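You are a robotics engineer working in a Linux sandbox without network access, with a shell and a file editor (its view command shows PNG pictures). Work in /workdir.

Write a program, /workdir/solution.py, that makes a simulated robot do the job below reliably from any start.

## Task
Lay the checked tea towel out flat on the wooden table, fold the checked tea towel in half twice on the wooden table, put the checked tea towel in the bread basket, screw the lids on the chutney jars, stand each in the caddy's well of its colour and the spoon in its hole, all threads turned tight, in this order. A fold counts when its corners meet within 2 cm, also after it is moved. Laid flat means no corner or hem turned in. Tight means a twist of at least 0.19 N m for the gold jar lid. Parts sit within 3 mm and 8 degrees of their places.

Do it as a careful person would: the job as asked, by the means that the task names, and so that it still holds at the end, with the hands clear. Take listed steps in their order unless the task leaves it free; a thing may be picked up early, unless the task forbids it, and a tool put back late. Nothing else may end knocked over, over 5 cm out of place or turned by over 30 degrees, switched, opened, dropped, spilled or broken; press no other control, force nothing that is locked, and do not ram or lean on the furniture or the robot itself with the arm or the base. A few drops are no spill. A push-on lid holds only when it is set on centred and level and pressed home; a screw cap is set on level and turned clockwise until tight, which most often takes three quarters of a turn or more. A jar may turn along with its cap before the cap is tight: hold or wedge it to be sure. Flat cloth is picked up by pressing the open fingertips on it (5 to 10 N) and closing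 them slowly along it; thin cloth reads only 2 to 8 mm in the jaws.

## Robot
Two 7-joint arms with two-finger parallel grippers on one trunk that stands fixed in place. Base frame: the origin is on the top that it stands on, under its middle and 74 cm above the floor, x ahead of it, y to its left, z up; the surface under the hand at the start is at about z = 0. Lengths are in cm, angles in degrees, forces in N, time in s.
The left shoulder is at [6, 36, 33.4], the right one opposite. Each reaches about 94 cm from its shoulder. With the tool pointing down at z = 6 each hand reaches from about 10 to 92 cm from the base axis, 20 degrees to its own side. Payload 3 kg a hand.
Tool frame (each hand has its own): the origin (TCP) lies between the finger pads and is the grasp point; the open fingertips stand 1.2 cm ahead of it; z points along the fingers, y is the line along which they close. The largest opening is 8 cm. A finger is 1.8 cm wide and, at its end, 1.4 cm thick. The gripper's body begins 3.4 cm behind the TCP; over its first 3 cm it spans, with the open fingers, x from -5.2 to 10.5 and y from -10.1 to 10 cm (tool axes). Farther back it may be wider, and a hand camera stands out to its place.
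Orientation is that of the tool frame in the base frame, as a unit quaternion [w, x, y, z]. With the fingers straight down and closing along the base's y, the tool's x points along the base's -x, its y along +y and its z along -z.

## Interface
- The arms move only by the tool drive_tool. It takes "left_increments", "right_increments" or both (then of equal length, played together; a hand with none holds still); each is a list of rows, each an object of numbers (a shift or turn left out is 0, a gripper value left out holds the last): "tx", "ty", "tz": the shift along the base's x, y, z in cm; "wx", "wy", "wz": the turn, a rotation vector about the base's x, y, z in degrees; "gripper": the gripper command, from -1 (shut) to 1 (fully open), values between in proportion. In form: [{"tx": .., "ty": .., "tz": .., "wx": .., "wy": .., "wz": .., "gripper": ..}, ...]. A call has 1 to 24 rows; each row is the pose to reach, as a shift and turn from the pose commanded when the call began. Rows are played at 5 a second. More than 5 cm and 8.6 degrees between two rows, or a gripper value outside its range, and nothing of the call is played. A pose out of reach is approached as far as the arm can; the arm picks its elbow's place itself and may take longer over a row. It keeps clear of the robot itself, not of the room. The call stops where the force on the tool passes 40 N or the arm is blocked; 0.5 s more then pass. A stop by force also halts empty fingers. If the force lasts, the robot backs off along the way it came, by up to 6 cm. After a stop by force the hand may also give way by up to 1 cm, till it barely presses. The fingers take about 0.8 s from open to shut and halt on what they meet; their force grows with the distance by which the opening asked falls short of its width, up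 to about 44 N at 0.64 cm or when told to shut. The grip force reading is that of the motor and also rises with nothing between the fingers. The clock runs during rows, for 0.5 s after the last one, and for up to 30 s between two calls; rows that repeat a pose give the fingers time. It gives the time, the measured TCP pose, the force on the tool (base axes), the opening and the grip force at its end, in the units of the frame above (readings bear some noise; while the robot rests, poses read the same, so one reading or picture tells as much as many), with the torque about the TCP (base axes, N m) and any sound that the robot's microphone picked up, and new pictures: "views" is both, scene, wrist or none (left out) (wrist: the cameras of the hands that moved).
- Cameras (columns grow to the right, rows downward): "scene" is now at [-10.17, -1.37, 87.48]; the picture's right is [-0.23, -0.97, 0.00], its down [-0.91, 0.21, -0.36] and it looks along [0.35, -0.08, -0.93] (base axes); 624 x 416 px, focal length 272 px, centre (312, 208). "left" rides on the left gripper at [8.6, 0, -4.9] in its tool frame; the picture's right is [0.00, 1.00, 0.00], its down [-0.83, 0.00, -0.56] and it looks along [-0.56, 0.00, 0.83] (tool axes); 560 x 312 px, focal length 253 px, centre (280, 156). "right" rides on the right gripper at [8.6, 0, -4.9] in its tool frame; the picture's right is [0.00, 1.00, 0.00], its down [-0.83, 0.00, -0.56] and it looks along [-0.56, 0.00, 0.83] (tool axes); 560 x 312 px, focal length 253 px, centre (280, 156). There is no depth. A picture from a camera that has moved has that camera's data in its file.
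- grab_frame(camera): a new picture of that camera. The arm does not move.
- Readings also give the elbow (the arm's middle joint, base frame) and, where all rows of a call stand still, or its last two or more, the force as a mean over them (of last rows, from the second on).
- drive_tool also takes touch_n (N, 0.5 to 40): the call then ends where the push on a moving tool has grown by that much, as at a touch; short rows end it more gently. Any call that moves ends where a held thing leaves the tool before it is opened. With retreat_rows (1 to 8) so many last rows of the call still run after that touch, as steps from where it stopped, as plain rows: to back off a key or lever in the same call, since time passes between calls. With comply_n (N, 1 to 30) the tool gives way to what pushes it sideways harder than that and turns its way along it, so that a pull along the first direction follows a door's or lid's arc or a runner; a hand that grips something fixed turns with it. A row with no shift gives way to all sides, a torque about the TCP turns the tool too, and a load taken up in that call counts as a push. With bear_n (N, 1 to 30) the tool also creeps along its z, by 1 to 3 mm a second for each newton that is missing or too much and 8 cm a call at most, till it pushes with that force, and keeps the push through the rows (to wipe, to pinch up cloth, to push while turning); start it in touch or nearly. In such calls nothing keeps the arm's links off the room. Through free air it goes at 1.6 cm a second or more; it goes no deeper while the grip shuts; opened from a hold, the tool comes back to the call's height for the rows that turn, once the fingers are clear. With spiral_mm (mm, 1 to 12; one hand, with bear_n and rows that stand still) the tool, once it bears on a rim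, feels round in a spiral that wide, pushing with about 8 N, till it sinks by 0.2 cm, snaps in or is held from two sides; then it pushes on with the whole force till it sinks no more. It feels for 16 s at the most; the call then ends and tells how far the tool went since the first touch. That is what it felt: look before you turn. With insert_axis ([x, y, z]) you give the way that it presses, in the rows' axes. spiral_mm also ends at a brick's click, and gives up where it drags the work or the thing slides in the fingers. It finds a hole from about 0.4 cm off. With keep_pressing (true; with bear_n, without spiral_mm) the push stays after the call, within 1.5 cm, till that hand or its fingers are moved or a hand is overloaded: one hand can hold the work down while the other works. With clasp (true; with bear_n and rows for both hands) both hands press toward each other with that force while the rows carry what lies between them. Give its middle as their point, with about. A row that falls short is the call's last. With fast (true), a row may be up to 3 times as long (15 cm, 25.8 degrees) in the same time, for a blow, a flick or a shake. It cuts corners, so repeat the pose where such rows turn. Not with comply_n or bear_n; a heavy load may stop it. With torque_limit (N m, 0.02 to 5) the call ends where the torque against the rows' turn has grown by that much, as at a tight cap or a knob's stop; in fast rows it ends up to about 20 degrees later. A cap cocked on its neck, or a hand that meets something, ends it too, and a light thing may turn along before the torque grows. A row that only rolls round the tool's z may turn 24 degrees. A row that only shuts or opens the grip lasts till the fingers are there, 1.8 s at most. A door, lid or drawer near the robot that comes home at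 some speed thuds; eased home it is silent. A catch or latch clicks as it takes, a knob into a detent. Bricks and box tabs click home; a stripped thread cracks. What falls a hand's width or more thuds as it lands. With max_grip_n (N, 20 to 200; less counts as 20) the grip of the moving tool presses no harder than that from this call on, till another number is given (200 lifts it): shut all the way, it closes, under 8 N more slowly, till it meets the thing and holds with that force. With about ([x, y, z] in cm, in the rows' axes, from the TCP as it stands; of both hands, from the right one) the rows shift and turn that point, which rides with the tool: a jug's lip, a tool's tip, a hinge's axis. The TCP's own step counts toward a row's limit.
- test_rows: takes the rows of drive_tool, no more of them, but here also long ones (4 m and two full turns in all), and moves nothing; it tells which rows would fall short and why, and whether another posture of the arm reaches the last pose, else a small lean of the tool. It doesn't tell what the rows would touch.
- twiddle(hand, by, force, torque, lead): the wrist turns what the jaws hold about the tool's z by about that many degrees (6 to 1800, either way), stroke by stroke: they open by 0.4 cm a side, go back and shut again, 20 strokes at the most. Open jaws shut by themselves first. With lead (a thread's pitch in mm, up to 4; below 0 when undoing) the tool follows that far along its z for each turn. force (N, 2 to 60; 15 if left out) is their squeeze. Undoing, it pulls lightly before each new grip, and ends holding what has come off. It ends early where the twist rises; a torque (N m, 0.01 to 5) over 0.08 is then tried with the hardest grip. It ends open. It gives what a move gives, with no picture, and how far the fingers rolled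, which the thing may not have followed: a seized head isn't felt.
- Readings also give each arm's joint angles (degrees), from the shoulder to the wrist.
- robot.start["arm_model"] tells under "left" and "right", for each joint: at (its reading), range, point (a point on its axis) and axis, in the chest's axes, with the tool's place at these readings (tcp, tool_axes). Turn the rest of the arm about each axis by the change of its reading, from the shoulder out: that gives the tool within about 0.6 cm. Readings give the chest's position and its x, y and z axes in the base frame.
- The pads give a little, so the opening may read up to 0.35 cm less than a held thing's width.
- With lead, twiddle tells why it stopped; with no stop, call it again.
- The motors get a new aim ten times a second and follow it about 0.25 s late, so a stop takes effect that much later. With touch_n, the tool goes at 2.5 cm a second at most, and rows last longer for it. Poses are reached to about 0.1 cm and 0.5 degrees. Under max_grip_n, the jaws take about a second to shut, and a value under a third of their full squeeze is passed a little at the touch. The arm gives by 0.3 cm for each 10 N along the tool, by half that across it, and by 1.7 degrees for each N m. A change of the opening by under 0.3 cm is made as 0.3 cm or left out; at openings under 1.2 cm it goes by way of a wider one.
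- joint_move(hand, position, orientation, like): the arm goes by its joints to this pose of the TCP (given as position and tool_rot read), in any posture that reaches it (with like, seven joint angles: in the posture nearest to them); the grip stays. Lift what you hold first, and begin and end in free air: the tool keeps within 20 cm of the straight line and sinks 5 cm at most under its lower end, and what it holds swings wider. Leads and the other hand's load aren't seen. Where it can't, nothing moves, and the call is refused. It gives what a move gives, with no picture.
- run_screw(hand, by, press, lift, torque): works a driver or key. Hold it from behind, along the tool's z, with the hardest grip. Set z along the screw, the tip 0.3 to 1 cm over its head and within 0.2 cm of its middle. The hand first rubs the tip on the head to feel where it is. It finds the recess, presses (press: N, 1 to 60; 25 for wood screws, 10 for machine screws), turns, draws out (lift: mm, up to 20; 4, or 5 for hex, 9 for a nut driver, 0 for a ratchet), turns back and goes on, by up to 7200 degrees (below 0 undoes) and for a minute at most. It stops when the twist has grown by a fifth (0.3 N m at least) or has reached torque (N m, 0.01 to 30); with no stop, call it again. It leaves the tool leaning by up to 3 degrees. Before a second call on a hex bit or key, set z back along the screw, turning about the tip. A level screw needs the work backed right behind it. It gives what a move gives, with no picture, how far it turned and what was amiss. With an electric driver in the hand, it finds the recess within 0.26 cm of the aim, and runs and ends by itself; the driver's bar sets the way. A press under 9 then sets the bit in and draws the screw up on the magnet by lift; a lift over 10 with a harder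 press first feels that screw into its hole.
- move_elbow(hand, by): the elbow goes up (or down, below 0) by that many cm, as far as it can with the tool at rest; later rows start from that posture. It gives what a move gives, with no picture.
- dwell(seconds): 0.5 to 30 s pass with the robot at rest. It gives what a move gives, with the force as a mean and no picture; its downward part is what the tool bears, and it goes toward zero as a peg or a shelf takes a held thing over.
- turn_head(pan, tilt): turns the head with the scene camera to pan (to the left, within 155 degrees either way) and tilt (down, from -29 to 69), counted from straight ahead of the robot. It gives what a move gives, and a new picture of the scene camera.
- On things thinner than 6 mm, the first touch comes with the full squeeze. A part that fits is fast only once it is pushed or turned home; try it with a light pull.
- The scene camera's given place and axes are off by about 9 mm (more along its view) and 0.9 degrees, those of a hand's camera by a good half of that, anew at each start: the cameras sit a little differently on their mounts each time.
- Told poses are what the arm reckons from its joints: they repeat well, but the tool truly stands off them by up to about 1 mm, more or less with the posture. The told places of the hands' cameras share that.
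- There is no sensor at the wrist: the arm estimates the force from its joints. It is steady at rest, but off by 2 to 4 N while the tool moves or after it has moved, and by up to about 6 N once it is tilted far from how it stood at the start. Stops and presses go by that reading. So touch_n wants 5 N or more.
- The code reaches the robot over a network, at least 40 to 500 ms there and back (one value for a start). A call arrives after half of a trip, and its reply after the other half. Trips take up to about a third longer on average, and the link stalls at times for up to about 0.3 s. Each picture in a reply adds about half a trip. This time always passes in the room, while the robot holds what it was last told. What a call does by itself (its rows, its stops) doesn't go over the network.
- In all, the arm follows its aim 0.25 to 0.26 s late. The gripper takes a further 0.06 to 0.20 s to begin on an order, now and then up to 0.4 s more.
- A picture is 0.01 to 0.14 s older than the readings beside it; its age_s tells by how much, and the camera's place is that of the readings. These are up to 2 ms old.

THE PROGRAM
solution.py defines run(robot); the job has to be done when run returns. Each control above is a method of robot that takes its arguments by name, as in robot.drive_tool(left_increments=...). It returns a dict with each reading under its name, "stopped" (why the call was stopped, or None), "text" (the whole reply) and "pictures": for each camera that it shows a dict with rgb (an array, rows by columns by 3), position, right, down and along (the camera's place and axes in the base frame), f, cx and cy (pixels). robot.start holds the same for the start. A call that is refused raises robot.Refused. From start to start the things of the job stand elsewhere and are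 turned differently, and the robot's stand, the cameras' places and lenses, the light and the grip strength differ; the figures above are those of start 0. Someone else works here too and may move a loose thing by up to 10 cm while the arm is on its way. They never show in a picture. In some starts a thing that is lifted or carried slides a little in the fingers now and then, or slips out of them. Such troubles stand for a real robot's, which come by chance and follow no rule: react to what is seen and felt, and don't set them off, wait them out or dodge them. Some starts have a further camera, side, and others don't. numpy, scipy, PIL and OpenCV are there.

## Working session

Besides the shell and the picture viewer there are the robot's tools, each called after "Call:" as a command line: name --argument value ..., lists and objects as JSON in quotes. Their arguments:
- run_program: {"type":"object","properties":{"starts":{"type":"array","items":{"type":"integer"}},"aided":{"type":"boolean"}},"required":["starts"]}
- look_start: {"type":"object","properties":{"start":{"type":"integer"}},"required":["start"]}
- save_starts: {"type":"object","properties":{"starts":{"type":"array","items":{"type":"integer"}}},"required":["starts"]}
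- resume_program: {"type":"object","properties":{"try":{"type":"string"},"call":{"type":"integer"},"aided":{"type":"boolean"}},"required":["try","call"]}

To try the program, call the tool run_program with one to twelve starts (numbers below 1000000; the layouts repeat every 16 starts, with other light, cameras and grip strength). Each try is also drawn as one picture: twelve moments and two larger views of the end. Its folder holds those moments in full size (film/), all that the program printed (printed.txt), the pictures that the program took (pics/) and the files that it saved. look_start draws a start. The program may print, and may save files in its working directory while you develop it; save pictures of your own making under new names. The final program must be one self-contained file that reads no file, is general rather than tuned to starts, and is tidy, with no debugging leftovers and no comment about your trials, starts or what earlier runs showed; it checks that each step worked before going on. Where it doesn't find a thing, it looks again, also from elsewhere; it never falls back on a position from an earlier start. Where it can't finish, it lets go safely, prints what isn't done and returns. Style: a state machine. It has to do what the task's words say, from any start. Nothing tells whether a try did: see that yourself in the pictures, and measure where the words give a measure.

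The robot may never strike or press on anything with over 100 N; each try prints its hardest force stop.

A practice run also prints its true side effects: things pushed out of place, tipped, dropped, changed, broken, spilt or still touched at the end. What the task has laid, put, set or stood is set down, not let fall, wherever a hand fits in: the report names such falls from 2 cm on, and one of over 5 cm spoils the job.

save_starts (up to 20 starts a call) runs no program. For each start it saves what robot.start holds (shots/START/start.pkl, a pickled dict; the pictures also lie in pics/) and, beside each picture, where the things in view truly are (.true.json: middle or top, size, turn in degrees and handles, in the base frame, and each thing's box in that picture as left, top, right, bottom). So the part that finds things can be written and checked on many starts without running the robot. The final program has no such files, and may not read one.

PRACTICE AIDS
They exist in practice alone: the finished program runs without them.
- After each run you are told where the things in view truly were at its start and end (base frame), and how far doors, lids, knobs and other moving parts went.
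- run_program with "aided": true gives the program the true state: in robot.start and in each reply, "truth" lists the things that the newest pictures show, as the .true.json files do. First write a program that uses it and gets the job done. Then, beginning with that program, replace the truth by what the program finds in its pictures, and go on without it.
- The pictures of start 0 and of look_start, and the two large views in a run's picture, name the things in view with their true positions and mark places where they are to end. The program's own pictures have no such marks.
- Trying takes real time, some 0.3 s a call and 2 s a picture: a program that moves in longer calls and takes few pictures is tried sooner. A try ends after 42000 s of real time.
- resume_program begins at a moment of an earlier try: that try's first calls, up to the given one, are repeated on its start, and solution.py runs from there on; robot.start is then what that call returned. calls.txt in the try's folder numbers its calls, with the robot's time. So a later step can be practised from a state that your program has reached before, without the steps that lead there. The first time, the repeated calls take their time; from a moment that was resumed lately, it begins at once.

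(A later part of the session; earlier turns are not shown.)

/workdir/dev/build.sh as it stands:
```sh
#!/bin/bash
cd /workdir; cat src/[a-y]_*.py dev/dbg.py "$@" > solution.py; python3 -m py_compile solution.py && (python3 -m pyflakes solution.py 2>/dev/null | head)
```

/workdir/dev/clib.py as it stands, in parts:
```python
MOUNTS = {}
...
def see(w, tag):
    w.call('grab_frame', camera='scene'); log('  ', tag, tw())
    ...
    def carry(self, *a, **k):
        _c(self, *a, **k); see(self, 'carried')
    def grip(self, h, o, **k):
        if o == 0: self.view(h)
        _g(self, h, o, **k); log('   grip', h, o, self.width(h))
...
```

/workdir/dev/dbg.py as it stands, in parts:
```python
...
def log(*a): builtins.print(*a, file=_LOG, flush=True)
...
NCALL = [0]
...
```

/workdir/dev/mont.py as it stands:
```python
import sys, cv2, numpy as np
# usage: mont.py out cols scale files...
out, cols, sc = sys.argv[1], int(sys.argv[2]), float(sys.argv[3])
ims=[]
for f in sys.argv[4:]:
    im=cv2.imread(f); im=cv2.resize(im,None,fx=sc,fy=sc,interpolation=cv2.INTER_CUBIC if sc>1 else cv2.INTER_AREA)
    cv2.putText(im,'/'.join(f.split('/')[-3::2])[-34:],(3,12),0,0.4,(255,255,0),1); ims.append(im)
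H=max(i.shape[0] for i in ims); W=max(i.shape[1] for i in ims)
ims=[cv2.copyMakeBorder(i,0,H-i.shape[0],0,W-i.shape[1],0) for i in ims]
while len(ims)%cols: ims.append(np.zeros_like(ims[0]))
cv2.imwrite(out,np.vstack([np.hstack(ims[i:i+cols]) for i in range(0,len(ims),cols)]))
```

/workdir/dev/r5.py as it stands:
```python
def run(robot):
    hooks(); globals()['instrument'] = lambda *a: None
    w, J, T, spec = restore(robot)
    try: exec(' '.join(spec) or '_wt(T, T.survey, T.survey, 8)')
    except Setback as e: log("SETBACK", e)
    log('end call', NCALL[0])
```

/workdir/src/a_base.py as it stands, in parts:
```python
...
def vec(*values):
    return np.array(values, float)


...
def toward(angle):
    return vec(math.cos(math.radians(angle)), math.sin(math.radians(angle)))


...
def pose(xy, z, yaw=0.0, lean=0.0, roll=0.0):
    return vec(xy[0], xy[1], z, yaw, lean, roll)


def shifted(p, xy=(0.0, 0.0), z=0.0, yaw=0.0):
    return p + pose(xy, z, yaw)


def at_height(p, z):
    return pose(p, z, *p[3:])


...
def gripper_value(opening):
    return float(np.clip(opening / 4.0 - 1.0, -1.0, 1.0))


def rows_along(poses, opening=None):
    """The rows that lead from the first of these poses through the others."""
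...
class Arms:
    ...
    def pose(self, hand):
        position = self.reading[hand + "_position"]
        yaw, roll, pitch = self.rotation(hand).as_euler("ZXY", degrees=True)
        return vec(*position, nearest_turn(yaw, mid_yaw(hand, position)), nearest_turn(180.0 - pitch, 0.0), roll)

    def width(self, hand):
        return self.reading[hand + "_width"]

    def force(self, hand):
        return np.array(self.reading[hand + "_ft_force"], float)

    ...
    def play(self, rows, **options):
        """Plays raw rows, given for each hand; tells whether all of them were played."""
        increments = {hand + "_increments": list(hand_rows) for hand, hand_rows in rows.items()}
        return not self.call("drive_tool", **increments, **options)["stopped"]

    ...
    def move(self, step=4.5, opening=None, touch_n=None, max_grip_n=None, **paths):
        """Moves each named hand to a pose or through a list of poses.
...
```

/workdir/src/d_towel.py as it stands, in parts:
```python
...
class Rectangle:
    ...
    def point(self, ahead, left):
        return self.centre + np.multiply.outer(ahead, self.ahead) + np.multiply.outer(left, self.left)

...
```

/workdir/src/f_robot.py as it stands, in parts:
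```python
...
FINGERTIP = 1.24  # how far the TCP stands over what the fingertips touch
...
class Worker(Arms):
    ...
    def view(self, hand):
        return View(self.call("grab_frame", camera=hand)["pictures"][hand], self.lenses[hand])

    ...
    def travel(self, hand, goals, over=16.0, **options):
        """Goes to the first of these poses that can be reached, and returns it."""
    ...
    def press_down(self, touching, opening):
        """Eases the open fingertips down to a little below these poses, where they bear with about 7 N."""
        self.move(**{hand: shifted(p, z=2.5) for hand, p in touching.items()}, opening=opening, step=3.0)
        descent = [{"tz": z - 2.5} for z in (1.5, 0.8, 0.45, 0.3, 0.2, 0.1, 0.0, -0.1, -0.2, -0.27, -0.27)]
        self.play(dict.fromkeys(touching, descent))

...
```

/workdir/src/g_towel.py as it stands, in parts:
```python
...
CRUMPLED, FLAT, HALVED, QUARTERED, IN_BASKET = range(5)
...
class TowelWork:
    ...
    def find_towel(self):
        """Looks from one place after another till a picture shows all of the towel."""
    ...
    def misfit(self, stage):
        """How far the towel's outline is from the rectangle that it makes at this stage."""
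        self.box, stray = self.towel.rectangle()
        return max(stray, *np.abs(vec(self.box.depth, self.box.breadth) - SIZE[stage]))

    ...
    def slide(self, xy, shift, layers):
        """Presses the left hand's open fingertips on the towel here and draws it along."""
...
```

View /tmp/m.png

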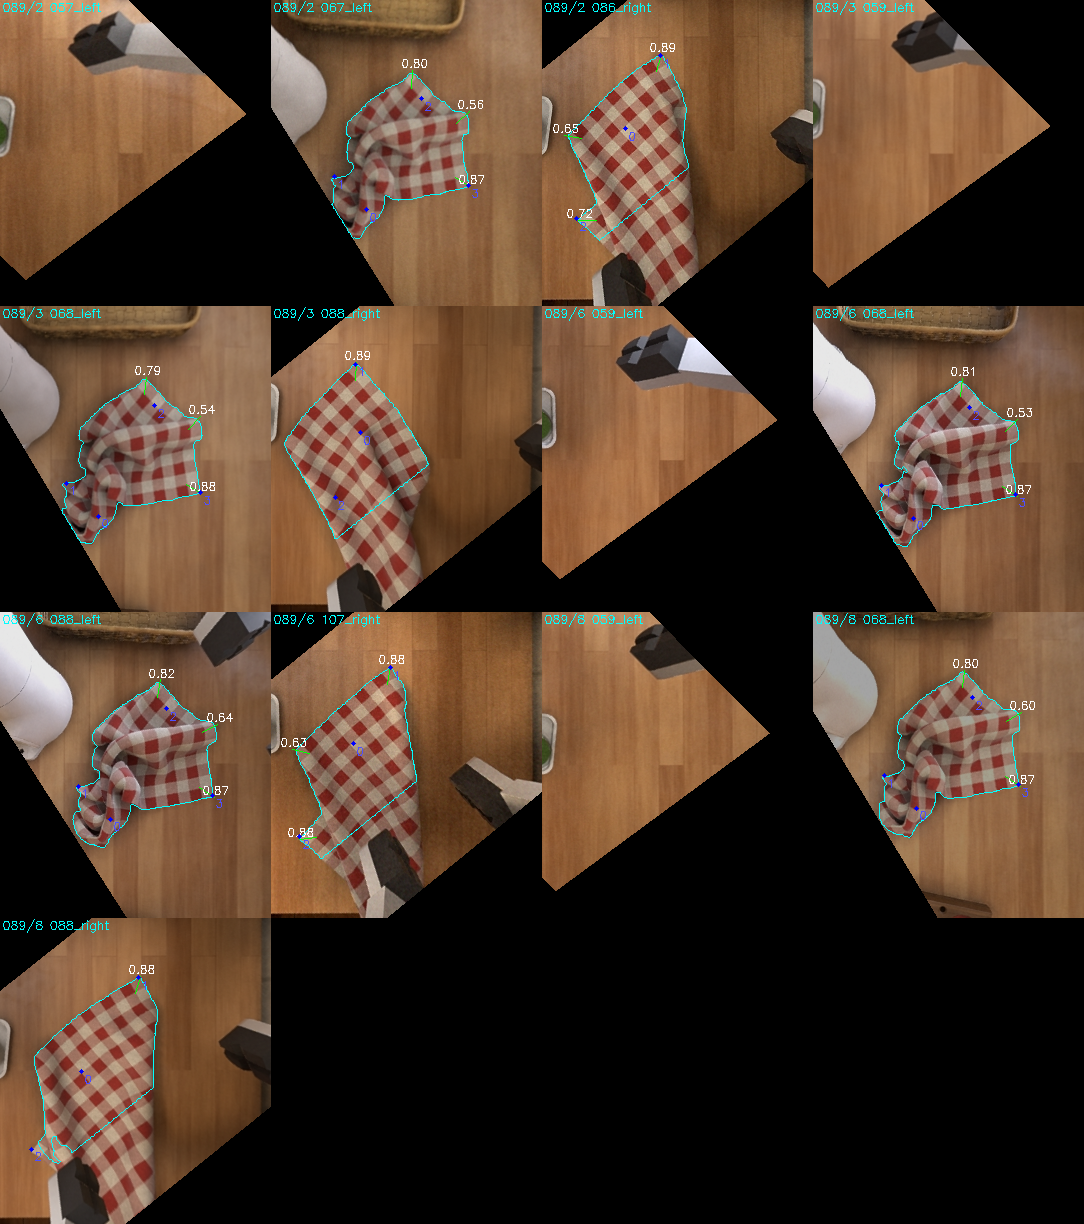

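```bash
cd /workdir; dev/build.sh dev/clib.py dev/flib.py src/z_main.py dev/full.py
```

```text
(no output)
```

Call:
run_program --starts '[2,3,6,8]' --aided true

```text
start 2: the program ran to its end; ended at 832 s after 765 calls; force stops 0; side effects: none; picture: runs/090_start2/film.png
truly, at the start (base frame, cm): checked tea towel middle [22.6, -24.2, 1.8], its own corners [[19.6, -16.6, 0.1], [14.1, -22.2, 2.0], [29.0, -35.4, 0.3], [36.9, -20.6, 0.1]], 31% lying open; wooden table top [36.9, -26.2, 0.0], turned -90.0 degrees; bread basket top [21.6, -57.0, 0.5], turned -86.0 degrees; wooden caddy middle [20.5, 4.9, 1.2], turned -80.0 degrees; cilantro chutney jar middle [31.1, 20.7, 3.0], turned -82.0 degrees; tomato chutney jar middle [23.4, 19.6, 3.0], turned -82.0 degrees; chutney spoon middle [19.9, 15.9, 6.3], turned -82.0 degrees; gold jar lid middle [15.6, 18.5, 1.1], turned -82.0 degrees; gold jar lid middle [7.9, 17.4, 1.1], turned -82.0 degrees; leaflet middle [62.4, -21.5, 13.3], turned -91.0 degrees; bread basket middle [21.6, -57.0, 2.0], turned -86.0 degrees
truly, at the end (base frame, cm): checked tea towel middle [55.7, 25.7, 0.5], its own corners [[65.1, 32.4, 2.7], [63.7, 31.4, 0.1], [65.8, 29.7, 0.6], [61.7, 31.7, 0.1]], 26% lying open; wooden table top [36.9, -26.2, 0.0], turned -90.0 degrees; bread basket top [21.6, -57.0, 0.5], turned -86.0 degrees; wooden caddy middle [20.5, 4.9, 1.2], turned -80.0 degrees; cilantro chutney jar middle [31.1, 20.7, 3.0], turned -82.0 degrees; tomato chutney jar middle [23.4, 19.6, 3.0], turned -82.0 degrees; gold jar lid middle [15.6, 18.5, 1.1], turned -82.0 degrees; gold jar lid middle [7.9, 17.4, 1.1], turned -82.0 degrees; narrow dish middle [19.5, 19.1, 1.3], turned -82.0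 degrees

start 3: the program ran to its end; ended at 603 s after 561 calls; force stops 0; side effects: naan towel is still touched; picture: runs/090_start3/film.png
truly, at the start (base frame, cm): checked tea towel middle [22.6, -24.2, 1.8], its own corners [[19.6, -16.6, 0.1], [14.1, -22.2, 2.0], [29.0, -35.4, 0.3], [36.9, -20.6, 0.1]], 31% lying open; wooden table top [36.9, -26.2, 0.0], turned -90.0 degrees; wooden caddy middle [20.5, 2.7, 1.2], turned -87.0 degrees; cilantro chutney jar middle [31.0, 18.0, 3.0], turned -86.0 degrees; tomato chutney jar middle [23.2, 17.5, 3.0], turned -86.0 degrees; chutney spoon middle [19.5, 14.1, 6.3], turned -86.0 degrees; gold jar lid middle [15.4, 17.0, 1.1], turned -86.0 degrees; gold jar lid middle [7.7, 16.5, 1.1], turned -86.0 degrees; leaflet middle [65.6, -25.3, 13.3], turned -88.0 degrees; bread basket middle [21.6, -57.3, 2.0], turned -91.0 degrees
truly, at the end (base frame, cm): checked tea towel middle [53.4, 24.4, 7.4], its own corners [[57.9, 31.7, 0.1], [57.4, 32.0, 0.2], [56.5, 31.4, 0.1], [56.8, 29.3, 0.1]], 11% lying open; wooden caddy middle [20.5, 2.7, 1.2], turned -87.0 degrees; cilantro chutney jar middle [31.0, 18.0, 3.0], turned -86.0 degrees; tomato chutney jar middle [23.2, 17.5, 3.0], turned -86.0 degrees; chutney spoon middle [19.5, 14.1, 6.3], turned -86.0 degrees; gold jar lid middle [15.4, 17.0, 1.1], turned -86.0 degrees; gold jar lid middle [7.7, 16.5, 1.1], turned -86.0 degrees; narrow dish middle [19.3, 17.3, 1.3], turned -86.0 degrees

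start 6: the program ran to its end; ended at 869 s after 714 calls; force stops 0; side effects: none; picture: runs/090_start6/film.png
truly, at the start (base frame, cm): checked tea towel middle [22.6, -24.2, 1.8], its own corners [[19.6, -16.6, 0.1], [14.1, -22.2, 2.0], [29.0, -35.4, 0.3], [36.9, -20.6, 0.1]], 31% lying open; wooden table top [36.9, -26.2, 0.0], turned -90.0 degrees; bread basket top [22.2, -57.5, 0.5], turned -87.0 degrees; wooden caddy middle [20.6, 4.2, 1.2], turned -80.0 degrees; cilantro chutney jar middle [31.3, 18.7, 3.0], turned -92.0 degrees; tomato chutney jar middle [23.5, 18.9, 3.0], turned -92.0 degrees; chutney spoon middle [19.5, 15.8, 6.3], turned -92.0 degrees; gold jar lid middle [15.7, 19.1, 1.1], turned -92.0 degrees; gold jar lid middle [7.9, 19.3, 1.1], turned -92.0 degrees; leaflet middle [63.0, -21.8, 13.3], turned -87.0 degrees; bread basket middle [22.2, -57.5, 2.0], turned -87.0 degrees
truly, at the end (base frame, cm): checked tea towel middle [56.4, 25.5, 0.5], its own corners [[67.2, 32.2, 1.1], [62.8, 33.6, 0.8], [65.9, 32.3, 0.1], [67.2, 32.1, 0.2]], 26% lying open; wooden table top [36.9, -26.2, 0.0], turned -90.0 degrees; bread basket top [22.2, -57.5, 0.5], turned -87.0 degrees; wooden caddy middle [20.6, 4.2, 1.2], turned -80.0 degrees; cilantro chutney jar middle [31.3, 18.7, 3.0], turned -92.0 degrees; tomato chutney jar middle [23.5, 18.9, 3.0], turned -92.0 degrees; chutney spoon middle [19.5, 15.8, 6.3], turned -92.0 degrees; gold jar lid middle [15.7, 19.1, 1.1], turned -92.0 degrees; gold jar lid middle [7.9, 19.3, 1.1], turned -92.0 degrees; bread basket middle [22.2, -57.5, 2.0], turned -87.0 degrees; leaflet middle [63.0, -21.8, 13.3], turned -87.0 degrees

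start 8: the program ran to its end; ended at 1861 s after 822 calls; force stops 0; side effects: none; picture: runs/090_start8/film.png
truly, at the start (base frame, cm): checked tea towel middle [22.6, -24.2, 1.8], its own corners [[19.6, -16.6, 0.1], [14.1, -22.2, 2.0], [29.0, -35.4, 0.3], [36.9, -20.6, 0.1]], 31% lying open; wooden table top [36.9, -26.2, 0.0], turned -90.0 degrees; bread basket top [20.0, -59.3, 0.5], turned -90.0 degrees; wooden caddy middle [23.3, 1.8, 1.2], turned -78.0 degrees; cilantro chutney jar middle [31.3, 21.7, 3.0], turned -84.0 degrees; tomato chutney jar middle [23.5, 20.9, 3.0], turned -84.0 degrees; chutney spoon middle [19.9, 17.3, 6.3], turned -84.0 degrees; gold jar lid middle [15.7, 20.1, 1.1], turned -84.0 degrees; gold jar lid middle [8.0, 19.3, 1.1], turned -84.0 degrees; leaflet middle [65.6, -23.4, 13.3], turned -94.0 degrees; bread basket middle [20.0, -59.3, 2.0], turned -90.0 degrees
truly, at the end (base frame, cm): checked tea towel middle [44.6, 27.6, 0.8], its own corners [[39.4, 51.3, 1.6], [60.5, 31.8, 2.2], [38.7, 5.6, 1.8], [52.1, 22.2, 1.7]], 47% lying open; wooden table top [36.9, -26.2, 0.0], turned -90.0 degrees; bread basket top [20.0, -59.3, 0.5], turned -90.0 degrees; wooden caddy middle [23.3, 1.8, 1.2], turned -78.0 degrees; cilantro chutney jar middle [31.3, 21.7, 3.0], turned -84.0 degrees; tomato chutney jar middle [23.5, 20.9, 3.0], turned -84.0 degrees; chutney spoon middle [19.9, 17.3, 6.3], turned -84.0 degrees; gold jar lid middle [15.7, 20.1, 1.1], turned -84.0 degrees; gold jar lid middle [8.0, 19.3, 1.1], turned -84.0 degrees; bread basket middle [20.0, -59.3, 2.0], turned -90.0 degrees; leaflet middle [65.6, -23.4, 13.3], turned -94.0 degrees
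```

```bash
cd /workdir; cat > dev/ls.sh <<'E'
#!/bin/bash
# compact log: states, looks (first line + corners), setbacks
cd /workdir/runs; for d in "$@"; do for s in ${d}*; do echo "== $s"; grep -v '^MOUNTS\|^WOOD\|^POSTS\|^variant' $s/log.txt | sed -E 's/\([0-9.,-]+\|[0-9.]+\) ?//g' | awk '{ if ($0 ~ /^         open/) printf " | %s", substr($0,10,110); else printf "\n%s", substr($0,1,150) }' | head -${N:-70}; echo; done; done
E
chmod +x dev/ls.sh; N=60 dev/ls.sh 090_start2 090_start3
```

```text
== 090_start2

survey  51.5 call 50
   look l False [ 24.17 -26.39] 23.4x18.5 y-25.0 s6.13 e0.17  | open 0.31 top 6.3 [[19.6,-16.6,0.1],[14.1,-22.2,2.0],[29.0,-35.4,0.3],[36.9,-20.6,0.1]] 
hang_from_corner  54.9 call 59
   pinch l [  33.98  -22.58 -146.45] w0.20
stretch_diagonal  83.0 call 70
   look r False [47.81 26.43] 30.7x15.9 y-39.5 s10.02 e0.15  | open 0.46 top 14.5 [[47.9,22.0,0.1],[56.5,10.3,0.1],[37.8,40.0,0.3],[54.6,54.1,14.5]] 
   pinch r [ 55.24  13.75 108.68] w0.22
   taut 44.9 [-0.1 -3.3 -1.7]
spread_from_edge  120.8 call 87
   look l True [49.64 28.71] 20.0x37.7 y-2.5 s7.99 e0.14  | open 0.53 top 3.3 [[61.9,20.9,0.1],[41.9,6.6,0.1],[63.5,32.6,0.1],[38.7,50.6,0.1]] 
   pinch l [  61.06   32.01 -133.33] w0.23
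   taut 32.0 [-0.9 -1.2 -0.7]
survey  160.4 call 104
   look l True [57.28 28.79] 26.3x36.4 y0.3 s8.07 e0.23  | open 0.69 top 4.5 [[48.7,8.0,0.1],[64.2,20.4,0.3],[66.0,47.0,0.7],[44.1,46.9,0.1]] 
lay_flat  171.7 call 110
   pinch r [ 49.6   10.3  111.67] w0.22 l [ 45.82  44.72 -90.41] w0.23
survey  216.8 call 127
   look l True [54.07 29.56] 29.6x39.6 y-0.6 s0.78 e0.86  | open 0.92 top 1.6 [[40.1,10.1,0.3],[66.6,10.0,0.1],[67.3,49.4,0.1],[40.1,48.8,0.2]] 
smooth  225.0 call 132
survey  233.4 call 137
   look l True [57.13 29.59] 29.8x39.3 y-0.3 s2.23 e0.75  | open 0.92 top 1.7 [[42.9,10.2,0.1],[66.9,11.2,0.9],[69.1,49.0,0.2],[42.7,49.0,0.1]] 
smooth  235.8 call 140
survey  243.2 call 145
   look l True [60.46 29.55] 29.6x39.3 y-0.5 s2.87 e0.74  | open 0.91 top 2.1 [[46.2,10.3,0.1],[69.6,11.5,1.0],[71.8,48.8,0.2],[46.1,49.0,0.1]] 
spread_from_side  245.7 call 148
   pinch r [47.68 12.18 89.18] w0.23 l [ 47.63  46.89 -90.82] w0.23
survey  289.0 call 164
   look l True [56.67 29.05] 24.7x39.2 y1.0 s5.14 e0.19  | open 0.72 top 4.6 [[67.1,15.7,0.9],[47.2,8.8,1.8],[44.9,47.8,1.9],[63.8,45.2,0.2]] 
spread_from_side  300.0 call 170
  STOP 322.0 stopped in row 6 (right hand): the held thing left the tool; the commanded pose is now the measured one
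   pinch r [46.24 21.77 90.27] w0.18 l [ 46.12  45.17 -89.73] w0.20
survey  337.0 call 186
   look l True [59.01 26.76] 23.8x39.5 y-3.6 s6.31 e0.21  | open 0.69 top 3.6 [[46.7,7.8,0.1],[66.4,20.8,0.9],[62.6,43.4,1.4],[49.2,47.0,0.3]] 
lay_flat  348.0 call 192
   pinch r [48.27  9.49 90.5 ] w0.23 l [ 50.53  44.62 -98.38] w0.26
survey  397.6 call 209
   look l True [54.77 29.43] 31.3x40.0 y0.6 s1.55 e0.83  | open 0.96 top 1.6 [[39.9,9.9,0.1],[70.2,9.8,0.1],[69.4,48.8,0.1],[40.3,48.7,0.1]] 
smooth  406.6 call 214
survey  414.6 call 219
   look l True [57.97 29.38] 31.7x39.7 y0.5 s0.86 e0.90  | open 0.99 top 1.5 [[42.7,9.7,0.1],[73.1,9.8,0.1],[71.6,48.7,0.1],[42.4,48.5,0.1]] 
spread_from_side  417.1 call 222
   pinch r [44.19 11.62 90.41] w0.23 l [ 43.98  46.5  -89.59] w0.23
survey  469.0 call 237
   look l True [56.6  29.43] 24.6x38.8 y0.7 s4.61 e0.25  | open 0.73 top 4.3 [[63.9,16.9,0.9],[47.1,9.0,0.7],[44.5,47.6,1.2],[63.6,43.8,0.2]] 
lay_flat  480.0 call 243
   pinch r [48.19 10.93 98.32] w0.20 l [ 45.93  45.9  -87.43] w0.20
survey  514.6 call 260
   look l True [53.74 29.08] 31.5x39.7 y-2.1 s0.64 e0.90  | open 0.97 top 1.3 [[68.3,9.0,0.9],[37.9,11.1,1.3],[39.4,49.1,0.6],[69.3,48.2,1.1]] 
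fold_once  522.9 call 265
   pinch l [ 54.67  43.05 -92.14] w0.18 r [53.62 15.07 87.86] w0.20
survey  557.6 call 281
   look l True [50.94 29.36] 16.0x39.9 y-0.7 s0.51 e0.91  | open 0.50 top 1.9 [[58.4,9.9,1.5],[56.8,11.9,0.1],[54.6,48.9,0.1],[58.5,48.8,0.7]] 
fold_again  566.3 call 286
   pinch r [44.24 29.   -0.7 ] w0.29
   w 0.47
   hang0 open 0.07 top 25.9 [[56.5,18.3,7.2],[56.9,22.2,7.7],[55.6,21.6,5.9],[58.7,24.2,7.0]] SPREAD 6.30
   hang open 0.07 top 23.0 [[79.1,30.5,5.6],[75.5,30.6,6.1],[75.4,29.5,3.4],[71.3,32.5,4.6]] SPREAD 8.11
survey  617.8 call 308
   look l True [54.96 25.13] 20.6x15.9 y-0.1 s0.53 e0.91  | open 0.26 top 2.6 [[64.3,32.5,2.6],[63.2,31.5,0.1],[65.1,29.8,0.7],[60.9,31.5,0.1]] SPREAD 4.57

== 090_start3

survey  56.8 call 50
   look l False [ 24.23 -26.55] 23.4x18.6 y-24.6 s6.23 e0.16  | open 0.31 top 6.3 [[19.6,-16.6,0.1],[14.1,-22.2,2.0],[29.0,-35.4,0.3],[36.9,-20.6,0.1]] 
hang_from_corner  61.2 call 59
   pinch l [  34.04  -22.56 -147.18] w0.22
stretch_diagonal  95.8 call 70
   look r False [50.08 23.83] 22.1x16.9 y-39.5 s6.98 e0.58  | open 0.43 top 14.5 [[48.7,21.8,0.1],[53.5,9.3,0.1],[41.3,41.3,0.4],[54.5,53.9,14.5]] 
   pinch r [52.87 13.03 97.38] w0.22
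   taut 44.9 [-1.4 -1.6 -1.4]
spread_from_edge  136.1 call 87
   look l True [49.59 29.24] 20.1x36.4 y2.3 s7.97 e0.17  | open 0.52 top 3.1 [[62.2,21.9,0.1],[41.8,4.6,0.1],[63.2,34.0,0.1],[37.9,50.7,1.6]] 
   pinch l [  60.92   33.36 -123.96] w0.22
   taut 32.0 [-0.9 -2.1 -0.1]
survey  171.8 call 104
   look l True [55.92 28.66] 24.3x37.2 y0.5 s8.03 e0.18  | open 0.68 top 3.7 [[46.6,7.9,0.1],[67.8,18.6,0.2],[71.7,42.4,0.1],[44.1,47.2,0.1]] 
lay_flat  183.4 call 110
   pinch r [ 47.6   10.22 104.17] w0.25 l [ 45.47  45.08 -91.73] w0.25
survey  225.3 call 127
   look l True [55.01 29.38] 31.7x39.8 y0.4 s0.47 e0.92  | open 0.98 top 1.2 [[39.9,9.6,0.2],[70.7,9.5,0.1],[70.5,49.2,0.1],[39.7,48.7,0.1]] 
fold_once  234.1 call 132
   pinch l [ 55.31  43.38 -89.59] w0.22 r [55.51 15.38 90.41] w0.22
survey  271.7 call 148
   look l True [51.17 29.26] 16.1x40.2 y0.2 s0.35 e0.92  | open 0.52 top 1.5 [[58.8,9.5,0.1],[59.1,9.4,0.3],[58.9,48.9,0.1],[58.5,48.9,0.1]] 
fold_again  280.8 call 153
   pinch r [44.42 28.78  0.2 ] w0.62
   w 0.42
   hang0 open 0.08 top 25.6 [[59.1,22.7,5.8],[59.5,22.8,6.4],[58.3,24.0,6.2],[57.8,24.6,5.3]] SPREAD 2.71
   hang open 0.08 top 22.9 [[76.4,32.8,4.4],[76.4,33.7,5.6],[73.5,32.2,4.0],[73.7,32.3,3.6]] SPREAD 3.64
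survey  344.8 call 175
   look l True [55.27 24.77] 20.6x16.3 y2.5 s0.54 e0.91  | open 0.27 top 1.9 [[65.1,32.8,0.2],[64.5,33.3,0.3],[63.6,32.5,0.1],[63.8,30.4,0.1]] SPREAD 2.99
put_in_basket  354.5 call 180
   basket (array([ 21.5 , -57.25]), -1) ([21.6, -57.3], -1.0)
   stack w 0.25
SETBACK the pinch did not take all layers
put_in_basket: the pinch did not take all layers
recover  379.3 call 192
survey  389.4 call 200
   look l True [55.55 24.78] 20.3x16.3 y2.9 s0.47 e0.91  | open 0.27 top 1.8 [[65.2,32.9,0.2],[64.6,33.3,0.4],[63.8,32.6,0.1],[64.0,30.5,0.1]] SPREAD 2.88
put_in_basket  391.7 call 203
   basket (array([ 21.25, -57.25]), -1) ([21.6, -57.3], -1.0)
   stack w 0.39
SETBACK the right hand fell short of [54.9, 24.7, 25.0, 90.0, 0.0, 0.0]
put_in_basket: the right hand fell short of [54.9, 24.7, 25.0, 90.0, 0.0, 0.0]
recover  418.9 call 216
SETBACK the right hand fell short of [66.0, 24.0, 22.0, 90.0, 0.0, 0.0]
survey  421.6 call 219
SETBACK the right hand cannot reach [38.0, -52.0, 30.0, 30.0, 0.0, 0.0]
survey: the right hand cannot reach [38.0, -52.0, 30.0, 30.0, 0.0, 0.0]
recover  421.6 call 222
SETBACK the right hand fell short of [66.0, 24.0, 22.0, 90.0, 0.0, 0.0]
survey  424.8 call 225
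SETBACK the right hand cannot reach [38.0, -52.0, 30.0, 30.0, 0.0, 0.0]
survey: the right hand cannot reach [38.0, -52.0, 30.0, 30.0, 0.0, 0.0]
recover  424.8 call 228
SETBACK the right hand fell short of [66.0, 24.0, 22.0, 90.0, 0.0, 0.0]
survey  428.0 call 231
SETBACK the right hand cannot reach [38.0, -52.0, 30.0, 30.0, 0.0, 0.0]
survey: the right hand cannot reach [38.0, -52.0, 30.0, 30.0, 0.0, 0.0]
recover  428.0 call 234
SETBACK the right hand fell short of [66.0, 24.0, 22.0, 90.0, 0.0, 0.0]
```

```bash
cd /workdir; for s in 2 3 6 8; do tail -1 runs/090_start$s/log.txt; done; N=200 dev/ls.sh 090_start2 | sed -n '61,72p'; N=52 dev/ls.sh 090_start6;  N=45 dev/ls.sh 090_start8
```

```text
end call 765 1614
end call 561 1438
end call 714 1345
end call 822 4971
   look l True [54.96 25.13] 20.6x15.9 y-0.1 s0.53 e0.91  | open 0.26 top 2.6 [[64.3,32.5,2.6],[63.2,31.5,0.1],[65.1,29.8,0.7],[60.9,31.5,0.1]] SPREAD 4.57
put_in_basket  626.5 call 313
   basket (array([ 21.5, -57. ]), 3) ([21.6, -57.0], 4.0)
   stack w 0.22
SETBACK the pinch did not take all layers
put_in_basket: the pinch did not take all layers
recover  648.9 call 325
survey  658.1 call 333
   look l True [55.4  25.23] 20.4x15.9 y-0.9 s0.39 e0.90  | open 0.26 top 2.8 [[64.7,32.4,2.8],[63.4,31.4,0.1],[65.5,29.7,0.6],[61.3,31.6,0.1]] SPREAD 4.64
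put_in_basket  660.2 call 336
   basket (array([ 21.5, -57. ]), 4) ([21.6, -57.0], 4.0)
   stack w 0.27
== 090_start6

survey  56.1 call 50
   look l False [ 24.5  -26.45] 23.5x18.6 y-24.9 s6.22 e0.21  | open 0.31 top 6.3 [[19.6,-16.6,0.1],[14.1,-22.2,2.0],[29.0,-35.4,0.3],[36.9,-20.6,0.1]] 
hang_from_corner  60.4 call 59
   pinch l [  34.14  -22.59 -146.54] w0.20
stretch_diagonal  91.2 call 70
   look r False [47.96 24.35] 20.3x20.4 y-38.1 s2.73 e0.35  | open 0.44 top 14.4 [[47.2,21.5,0.1],[49.2,9.6,0.5],[44.5,32.6,0.1],[54.5,54.1,14.4]] 
   pinch r [48.86 13.35 94.46] w0.25
   taut 45.0 [-0.1 -0.3  0.2]
spread_from_edge  129.4 call 87
   look l True [49.99 28.89] 19.2x38.2 y-1.3 s8.49 e0.13  | open 0.52 top 3.1 [[61.9,20.9,0.1],[40.0,4.2,2.8],[63.3,32.0,0.1],[39.3,51.3,0.4]] 
   pinch l [  60.94   31.64 -133.25] w0.24
   taut 32.0 [-1.   2.2  0.1]
survey  166.5 call 104
   look l True [58.87 28.96] 30.0x36.3 y3.4 s9.26 e0.23  | open 0.78 top 4.0 [[48.0,7.5,0.1],[61.1,18.0,1.1],[70.8,47.8,0.1],[43.1,46.6,0.1]] 
lay_flat  178.0 call 110
   pinch r [ 48.94   9.91 109.67] w0.23 l [ 44.89  44.57 -89.59] w0.24
survey  215.5 call 127
   look l True [55.18 29.59] 31.7x39.4 y0.2 s0.52 e0.91  | open 0.98 top 1.3 [[40.1,10.0,0.1],[70.4,9.7,0.2],[70.1,49.2,0.1],[39.6,48.8,0.2]] 
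smooth  224.9 call 132
survey  233.5 call 137
   look l True [58.45 29.49] 31.8x39.2 y0.1 s0.63 e0.91  | open 0.98 top 1.1 [[43.2,10.0,0.2],[73.6,9.6,0.2],[73.4,49.1,0.1],[42.7,48.7,0.1]] 
fold_once  236.1 call 140
   pinch l [ 58.82  43.49 -89.86] w0.21 r [58.89 15.49 90.14] w0.21
survey  273.7 call 156
   look l True [50.34 29.34] 15.8x40.0 y3.0 s1.80 e0.75  | open 0.50 top 1.5 [[58.4,9.7,0.6],[59.2,10.7,0.8],[55.0,49.9,0.1],[58.2,43.4,0.9]] 
fold_again  282.7 call 161
   pinch r [43.75 28.54  2.97] w0.37
   w 0.87
   hang0 open 0.07 top 25.7 [[57.8,21.9,5.9],[58.5,20.8,8.0],[57.9,24.5,6.4],[58.5,23.4,6.1]] SPREAD 4.08
   hang open 0.08 top 22.8 [[76.8,32.5,4.4],[77.8,33.3,7.0],[74.9,31.2,4.1],[75.4,32.3,3.9]] SPREAD 4.61
survey  338.5 call 183
   look l True [55.22 25.15] 20.7x16.2 y7.4 s1.22 e0.52  | open 0.27 top 2.6 [[64.2,34.0,0.5],[61.8,34.7,1.0],[62.9,33.2,0.1],[64.2,33.3,0.1]] SPREAD 2.92
put_in_basket  347.6 call 188
   basket (array([ 22.  , -57.25]), 4) ([22.2, -57.5], 3.0)
   stack w 0.24
SETBACK the pinch did not take all layers
put_in_basket: the pinch did not take all layers
recover  371.7 call 200
survey  382.2 call 206
   look l True [55.1  24.96] 20.4x16.1 y5.2 s0.88 e0.53  | open 0.26 top 2.6 [[64.4,33.6,0.5],[61.6,34.1,0.9],[63.0,33.2,0.1],[64.3,33.3,0.1]] SPREAD 2.93
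put_in_basket  384.6 call 209
   basket (array([ 22.  , -57.25]), 3) ([22.2, -57.5], 3.0)
   stack w 0.22
SETBACK the pinch did not take all layers
put_in_basket: the pinch did not take all layers
recover  403.9 call 221
survey  413.5 call 229
   look l True [55.66 25.28] 20.6x16.2 y1.9 s0.82 e0.47  | open 0.27 top 2.6 [[65.5,33.4,0.7],[62.2,34.2,0.9],[64.1,33.1,0.1],[65.4,33.1,0.1]] SPREAD 3.48
put_in_basket  415.8 call 232
   basket (array([ 22. , -57.5]), 3) ([22.2, -57.5], 3.0)
   stack w 0.23

== 090_start8

survey  58.3 call 50
   look l False [ 24.13 -26.26] 23.8x18.2 y-25.9 s6.58 e0.13  | open 0.31 top 6.3 [[19.6,-16.6,0.1],[14.1,-22.2,2.0],[29.0,-35.4,0.3],[36.9,-20.6,0.1]] 
hang_from_corner  62.7 call 59
   pinch l [  33.92  -22.47 -147.14] w0.21
stretch_diagonal  93.1 call 70
   look r False [50.22 24.49] 20.8x19.2 y-29.7 s6.52 e0.26  | open 0.42 top 14.8 [[49.7,21.7,0.1],[55.2,10.8,0.5],[43.3,35.0,0.9],[54.2,54.0,14.8]] 
   pinch r [ 53.94  14.35 109.24] w0.24
   taut 44.9 [-0.6 -1.2 -1.3]
spread_from_edge  137.8 call 87
   look l True [49.39 28.76] 19.4x38.2 y-1.2 s8.16 e0.13  | open 0.53 top 3.4 [[61.6,21.3,0.1],[40.0,4.2,0.1],[63.2,32.4,0.1],[38.8,51.2,0.8]] 
   pinch l [  60.59   31.9  -133.8 ] w0.24
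   taut 32.0 [-1.7 -1.  -3.3]
survey  178.4 call 104
   look l True [56.79 28.64] 24.5x37.0 y5.4 s5.47 e0.17  | open 0.70 top 3.9 [[48.3,7.4,0.1],[73.5,22.1,0.6],[65.2,46.7,0.7],[43.2,46.6,0.1]] 
lay_flat  189.9 call 110
   pinch r [ 49.16   9.82 107.15] w0.27 l [ 44.95  44.52 -85.56] w0.24
survey  233.2 call 127
   look l True [54.19 29.37] 29.7x39.6 y-0.2 s1.52 e0.79  | open 0.92 top 1.6 [[40.3,9.9,0.4],[64.0,11.1,0.1],[67.4,49.0,0.1],[39.8,48.8,0.2]] 
smooth  242.0 call 132
survey  250.8 call 137
   look l True [57.28 29.41] 29.9x39.1 y0.1 s2.98 e0.64  | open 0.91 top 1.7 [[42.9,10.0,0.2],[65.9,11.3,0.1],[69.4,48.8,0.1],[42.7,48.8,0.1]] 
smooth  253.4 call 140
survey  261.5 call 145
   look l True [60.63 29.48] 29.7x39.2 y-0.2 s3.07 e0.66  | open 0.91 top 1.7 [[46.2,10.2,0.2],[69.1,11.4,0.1],[72.4,48.7,0.2],[46.2,48.9,0.1]] 
spread_from_side  264.3 call 148
   pinch r [47.53 12.11 90.21] w0.24 l [ 47.62  46.81 -89.79] w0.24
survey  309.1 call 164
   look l True [56.18 28.85] 24.2x38.9 y2.1 s3.14 e0.28  | open 0.72 top 3.8 [[62.6,19.4,0.5],[46.5,8.0,0.1],[44.1,47.4,1.8],[64.5,43.6,0.2]] 
hang_from_corner  320.9 call 170
   pinch l [48.67 11.24 56.47] w0.24
stretch_diagonal  351.4 call 181
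   look r False [47.09 26.4 ] 19.5x19.4 y-37.4 s5.91 e0.17   | open 0.36 top 14.0 [[54.6,31.9,1.5],[55.3,52.7,10.1],[50.9,24.0,2.4],[48.3,12.4,3.1]] 
   pinch r [48.21 16.12 90.09] w0.21
   taut 44.9 [-2.8 -3.  -1.7]
spread_from_edge  391.3 call 198
   look l True [49.23 27.7 ] 19.4x37.3 y1.0 s7.94 e0.17  | open 0.52 top 3.5 [[61.0,33.7,0.1],[40.3,50.6,0.3],[62.3,20.5,1.8],[39.3,5.2,3.1]] 
   pinch l [  58.62   33.   -126.23] w0.24
   taut 32.0 [-0.8 -0.6 -1.6]
survey  433.1 call 215
   look l True [63.49 33.84] 13.9x31.4 y23.6 s7.10 e0.14  | open 0.30 top 4.5 [[65.9,44.8,2.3],[47.6,46.0,2.8],[66.6,40.1,0.1],[61.9,16.7,0.3]] 
hang_from_corner  444.7 call 221
   pinch l [  64.86   45.54 -132.53] w0.36
stretch_diagonal  485.1 call 232
   look r False [49.39 28.4 ] 18.4x22.0 y7.0 s6.98 e0.24  | open 0.38 top 15.4 [[54.0,50.9,14.1],[51.9,41.2,0.1],[41.7,15.7,0.1],[48.4,19.8,1.4]] 
```

```bash
cd /workdir
cat > dev/f2.py <<'E'
def stack2(w, hand, pin, yaw, out, opening, thick, press=0.27):
    """out: +1 outer finger to the left of yaw, -1 to the right"""
    def at(width):
        roll = math.atan2(thick, max(width, 1.5) + 1.4)
        return pose(pin + out * max(width, 0.8) / 2 * toward(yaw + 90), FINGERTIP + thick + 0.05 - width / 2 * math.sin(roll), yaw, 0, -out * math.degrees(roll))
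    w.press_down({hand: at(opening)}, opening); log('  F', w.force(hand), w.pose(hand)[2], at(opening)[2])
    widths = np.r_[np.linspace(opening, 0, 9)[1:], 0, 0]
    rows = rows_along([at_height(at(opening), w.pose(hand)[2])] + [shifted(at(k), z=-press) for k in widths])
    w.play({hand: [dict(row, gripper=gripper_value(k), tx=row["tx"] + 0.001 * i) for i, (row, k) in enumerate(zip(rows, widths))]})
    log('  F', w.force(hand), w.width(hand))
    w.move(**{hand: pose(w.pose(hand), 3.5, yaw)}, opening=0, step=1.5); log('  stack w', w.width(hand))
def fold2c(T, inset=2.5, op=4.0, off=-0.5, tilt=25, z=3.2, back=2.3, thick=0.2, top=17.0, shift=0):
    w = T.worker; T.find_towel(); T.misfit(HALVED); box = T.box; L = box.breadth
    pin = box.point(off, inset - L / 2)
    w.travel('left', pose(pin - op / 2 * box.left, 13, box.yaw), over=13, opening=op); w.view('left')
    stack2(w, 'left', pin, box.yaw, -1, op, thick); w.view('left'); see(w, 'pinched')
    Q = lambda s, h, t: pose(box.point(off, s), h, box.yaw, 0, -t)
    w.carry(left=[Q(-L / 2 + 7, 9, 0), Q(-2, top, 0), Q(3, top, tilt / 2)], step=2.5); w.view('left')
    w.carry(left=[Q(L / 2 - back - 4, 8, tilt)], step=2.5); w.view('left'); see(w, 'near')
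    w.carry(left=[Q(L / 2 - back - 1, z + 1.5, tilt), Q(L / 2 - back, z, tilt)], step=1.5); w.view('left'); see(w, 'placed')
    w.grip('left', 3.0); w.move(left=[Q(L / 2 - back + 1.5, z + 3, tilt), Q(L / 2 - back + 1.5, 14, 0)])
    T.stage = QUARTERED; T.find_towel(); log('call', NCALL[0])
E
dev/build.sh dev/clib.py dev/flib.py dev/f2.py src/z_main.py dev/full.py dev/r5.py
cat > dev/resume.txt <<'E'
090_start3 2 1 148 T.worker.move(left=at_height(T.worker.pose('left'),14));T.find_towel();T.misfit(HALVED);T.slide(T.box.point(-4,0),vec(-4,0),2);fold2c(T)
E
echo 0 > dev/variant.txt
```

```text
(no output)
```

Call:
resume_program --try "090_start3" --call 148 --aided true

```text
start 3: the program ran to its end; ended at 330 s after 36 calls; force stops 0; side effects: none; picture: runs/091_start3/film.png
truly, at the start (base frame, cm): checked tea towel middle [22.6, -24.2, 1.8], its own corners [[19.6, -16.6, 0.1], [14.1, -22.2, 2.0], [29.0, -35.4, 0.3], [36.9, -20.6, 0.1]], 31% lying open; wooden table top [36.9, -26.2, 0.0], turned -90.0 degrees; wooden caddy middle [20.5, 2.7, 1.2], turned -87.0 degrees; cilantro chutney jar middle [31.0, 18.0, 3.0], turned -86.0 degrees; tomato chutney jar middle [23.2, 17.5, 3.0], turned -86.0 degrees; chutney spoon middle [19.5, 14.1, 6.3], turned -86.0 degrees; gold jar lid middle [15.4, 17.0, 1.1], turned -86.0 degrees; gold jar lid middle [7.7, 16.5, 1.1], turned -86.0 degrees; leaflet middle [65.6, -25.3, 13.3], turned -88.0 degrees; bread basket middle [21.6, -57.3, 2.0], turned -91.0 degrees
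truly, at the end (base frame, cm): checked tea towel middle [47.8, 38.8, 0.5], its own corners [[53.2, 43.0, 0.4], [46.6, 42.0, 0.3], [55.6, 48.5, 0.1], [55.1, 48.4, 0.1]], 27% lying open; wooden table top [36.9, -26.2, 0.0], turned -90.0 degrees; wooden caddy middle [20.5, 2.7, 1.2], turned -87.0 degrees; cilantro chutney jar middle [31.0, 18.0, 3.0], turned -86.0 degrees; tomato chutney jar middle [23.2, 17.5, 3.0], turned -86.0 degrees; chutney spoon middle [19.5, 14.1, 6.3], turned -86.0 degrees; gold jar lid middle [15.4, 17.0, 1.1], turned -86.0 degrees; gold jar lid middle [7.7, 16.5, 1.1], turned -86.0 degrees; bread basket middle [21.6, -57.3, 2.0], turned -91.0 degrees; leaflet middle [65.6, -25.3, 13.3], turned -88.0 degrees
```

```bash
cd /workdir; dev/ls.sh 091; ls runs/091_start3/pics/*left.png | tail -8
```

```text
== 091_start3

['090_start3', '2', '1', '148', "T.worker.move(left=at_height(T.worker.pose('left'),14));T.find_towel();T.misfit(HALVED);T.slide(T.box.point(-4,0),vec
   look l True [51.14 29.27] 16.1x40.2 y0.2 s0.30 e0.93  | open 0.52 top 1.5 [[58.8,9.5,0.1],[59.1,9.4,0.3],[58.9,48.9,0.1],[58.5,48.9,0.1]] 
   look l True [47.39 29.25] 16.3x39.9 y-0.3 s0.79 e0.88  | open 0.51 top 1.4 [[55.5,10.0,0.1],[55.7,9.9,0.3],[55.7,48.4,0.1],[55.3,48.4,0.1]] 
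  F [-3.1 -2.   6.6] 1.37 1.4159766789802395
  F [ 0.4 -4.6 10.7] 0.56
  stack w 0.2
   pinched open 0.50 top 3.3 [[55.0,9.2,0.6],[55.2,8.9,0.8],[55.6,48.5,0.1],[55.1,48.4,0.1]] SPREAD 39.61
   near open 0.28 top 8.2 [[51.7,42.0,1.6],[47.3,42.4,0.3],[55.6,48.5,0.1],[55.1,48.4,0.1]] SPREAD 10.30
   placed open 0.27 top 3.9 [[53.1,42.9,0.4],[46.6,42.1,0.3],[55.6,48.5,0.1],[55.1,48.4,0.1]] SPREAD 11.05
   look l True [47.48 38.81] 16.4x20.4 y-0.8 s0.26 e0.58  | open 0.27 top 2.9 [[53.2,43.0,0.4],[46.6,42.0,0.3],[55.6,48.5,0.1],[55.1,48.4,0.1]] SPREAD 11.10
call 184
end call 184
runs/091_start3/pics/186_left.png
runs/091_start3/pics/195_left.png
runs/091_start3/pics/198_left.png
runs/091_start3/pics/204_left.png
runs/091_start3/pics/207_left.png
runs/091_start3/pics/209_left.png
runs/091_start3/pics/212_left.png
runs/091_start3/pics/218_left.png
```

```bash
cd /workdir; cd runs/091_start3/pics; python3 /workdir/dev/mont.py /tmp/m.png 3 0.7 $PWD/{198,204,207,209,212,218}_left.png
```

```text
(no output)
```

View /tmp/m.png

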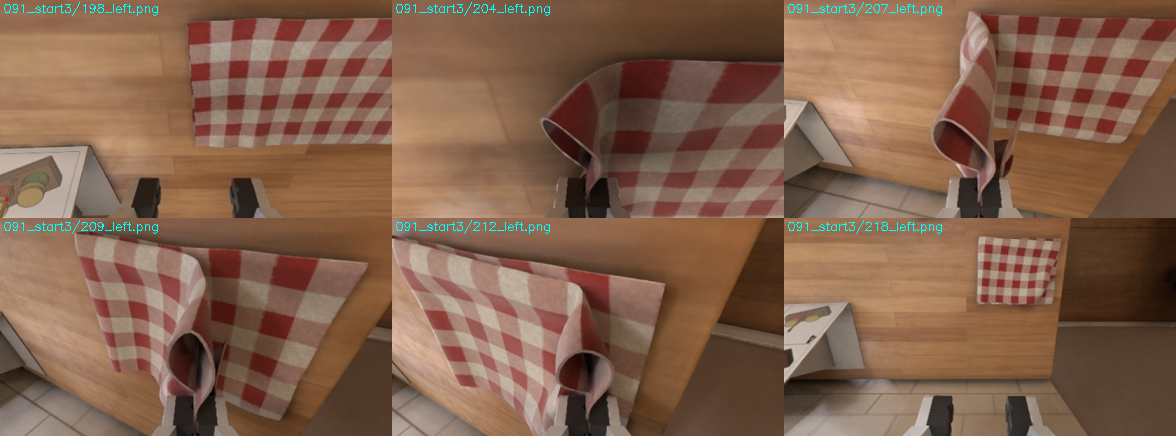

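```bash
cd /workdir; sed -n '149,166p' runs/091_start3/calls.txt | tr '\n' ';'
cat > dev/resume.txt <<'E'
090_start3 2 1 160 fold2c(T,off=4.6)
090_start3 2 1 160 fold2c(T,off=3.0,tilt=44,z=5.8)
E
echo 0 > dev/variant.txt
```

```text
149 273.0 s drive_tool;150 273.2 s test_rows;151 277.9 s drive_tool;152 278.0 s test_rows;153 281.9 s drive_tool;154 282.1 s grab_frame;155 282.5 s test_rows;156 286.4 s drive_tool;157 288.3 s drive_tool;158 290.1 s drive_tool;159 292.3 s drive_tool;160 292.4 s test_rows;161 296.3 s drive_tool;162 296.5 s grab_frame;163 296.9 s test_rows;164 300.7 s drive_tool;165 300.9 s grab_frame;166 302.5 s drive_tool;
```

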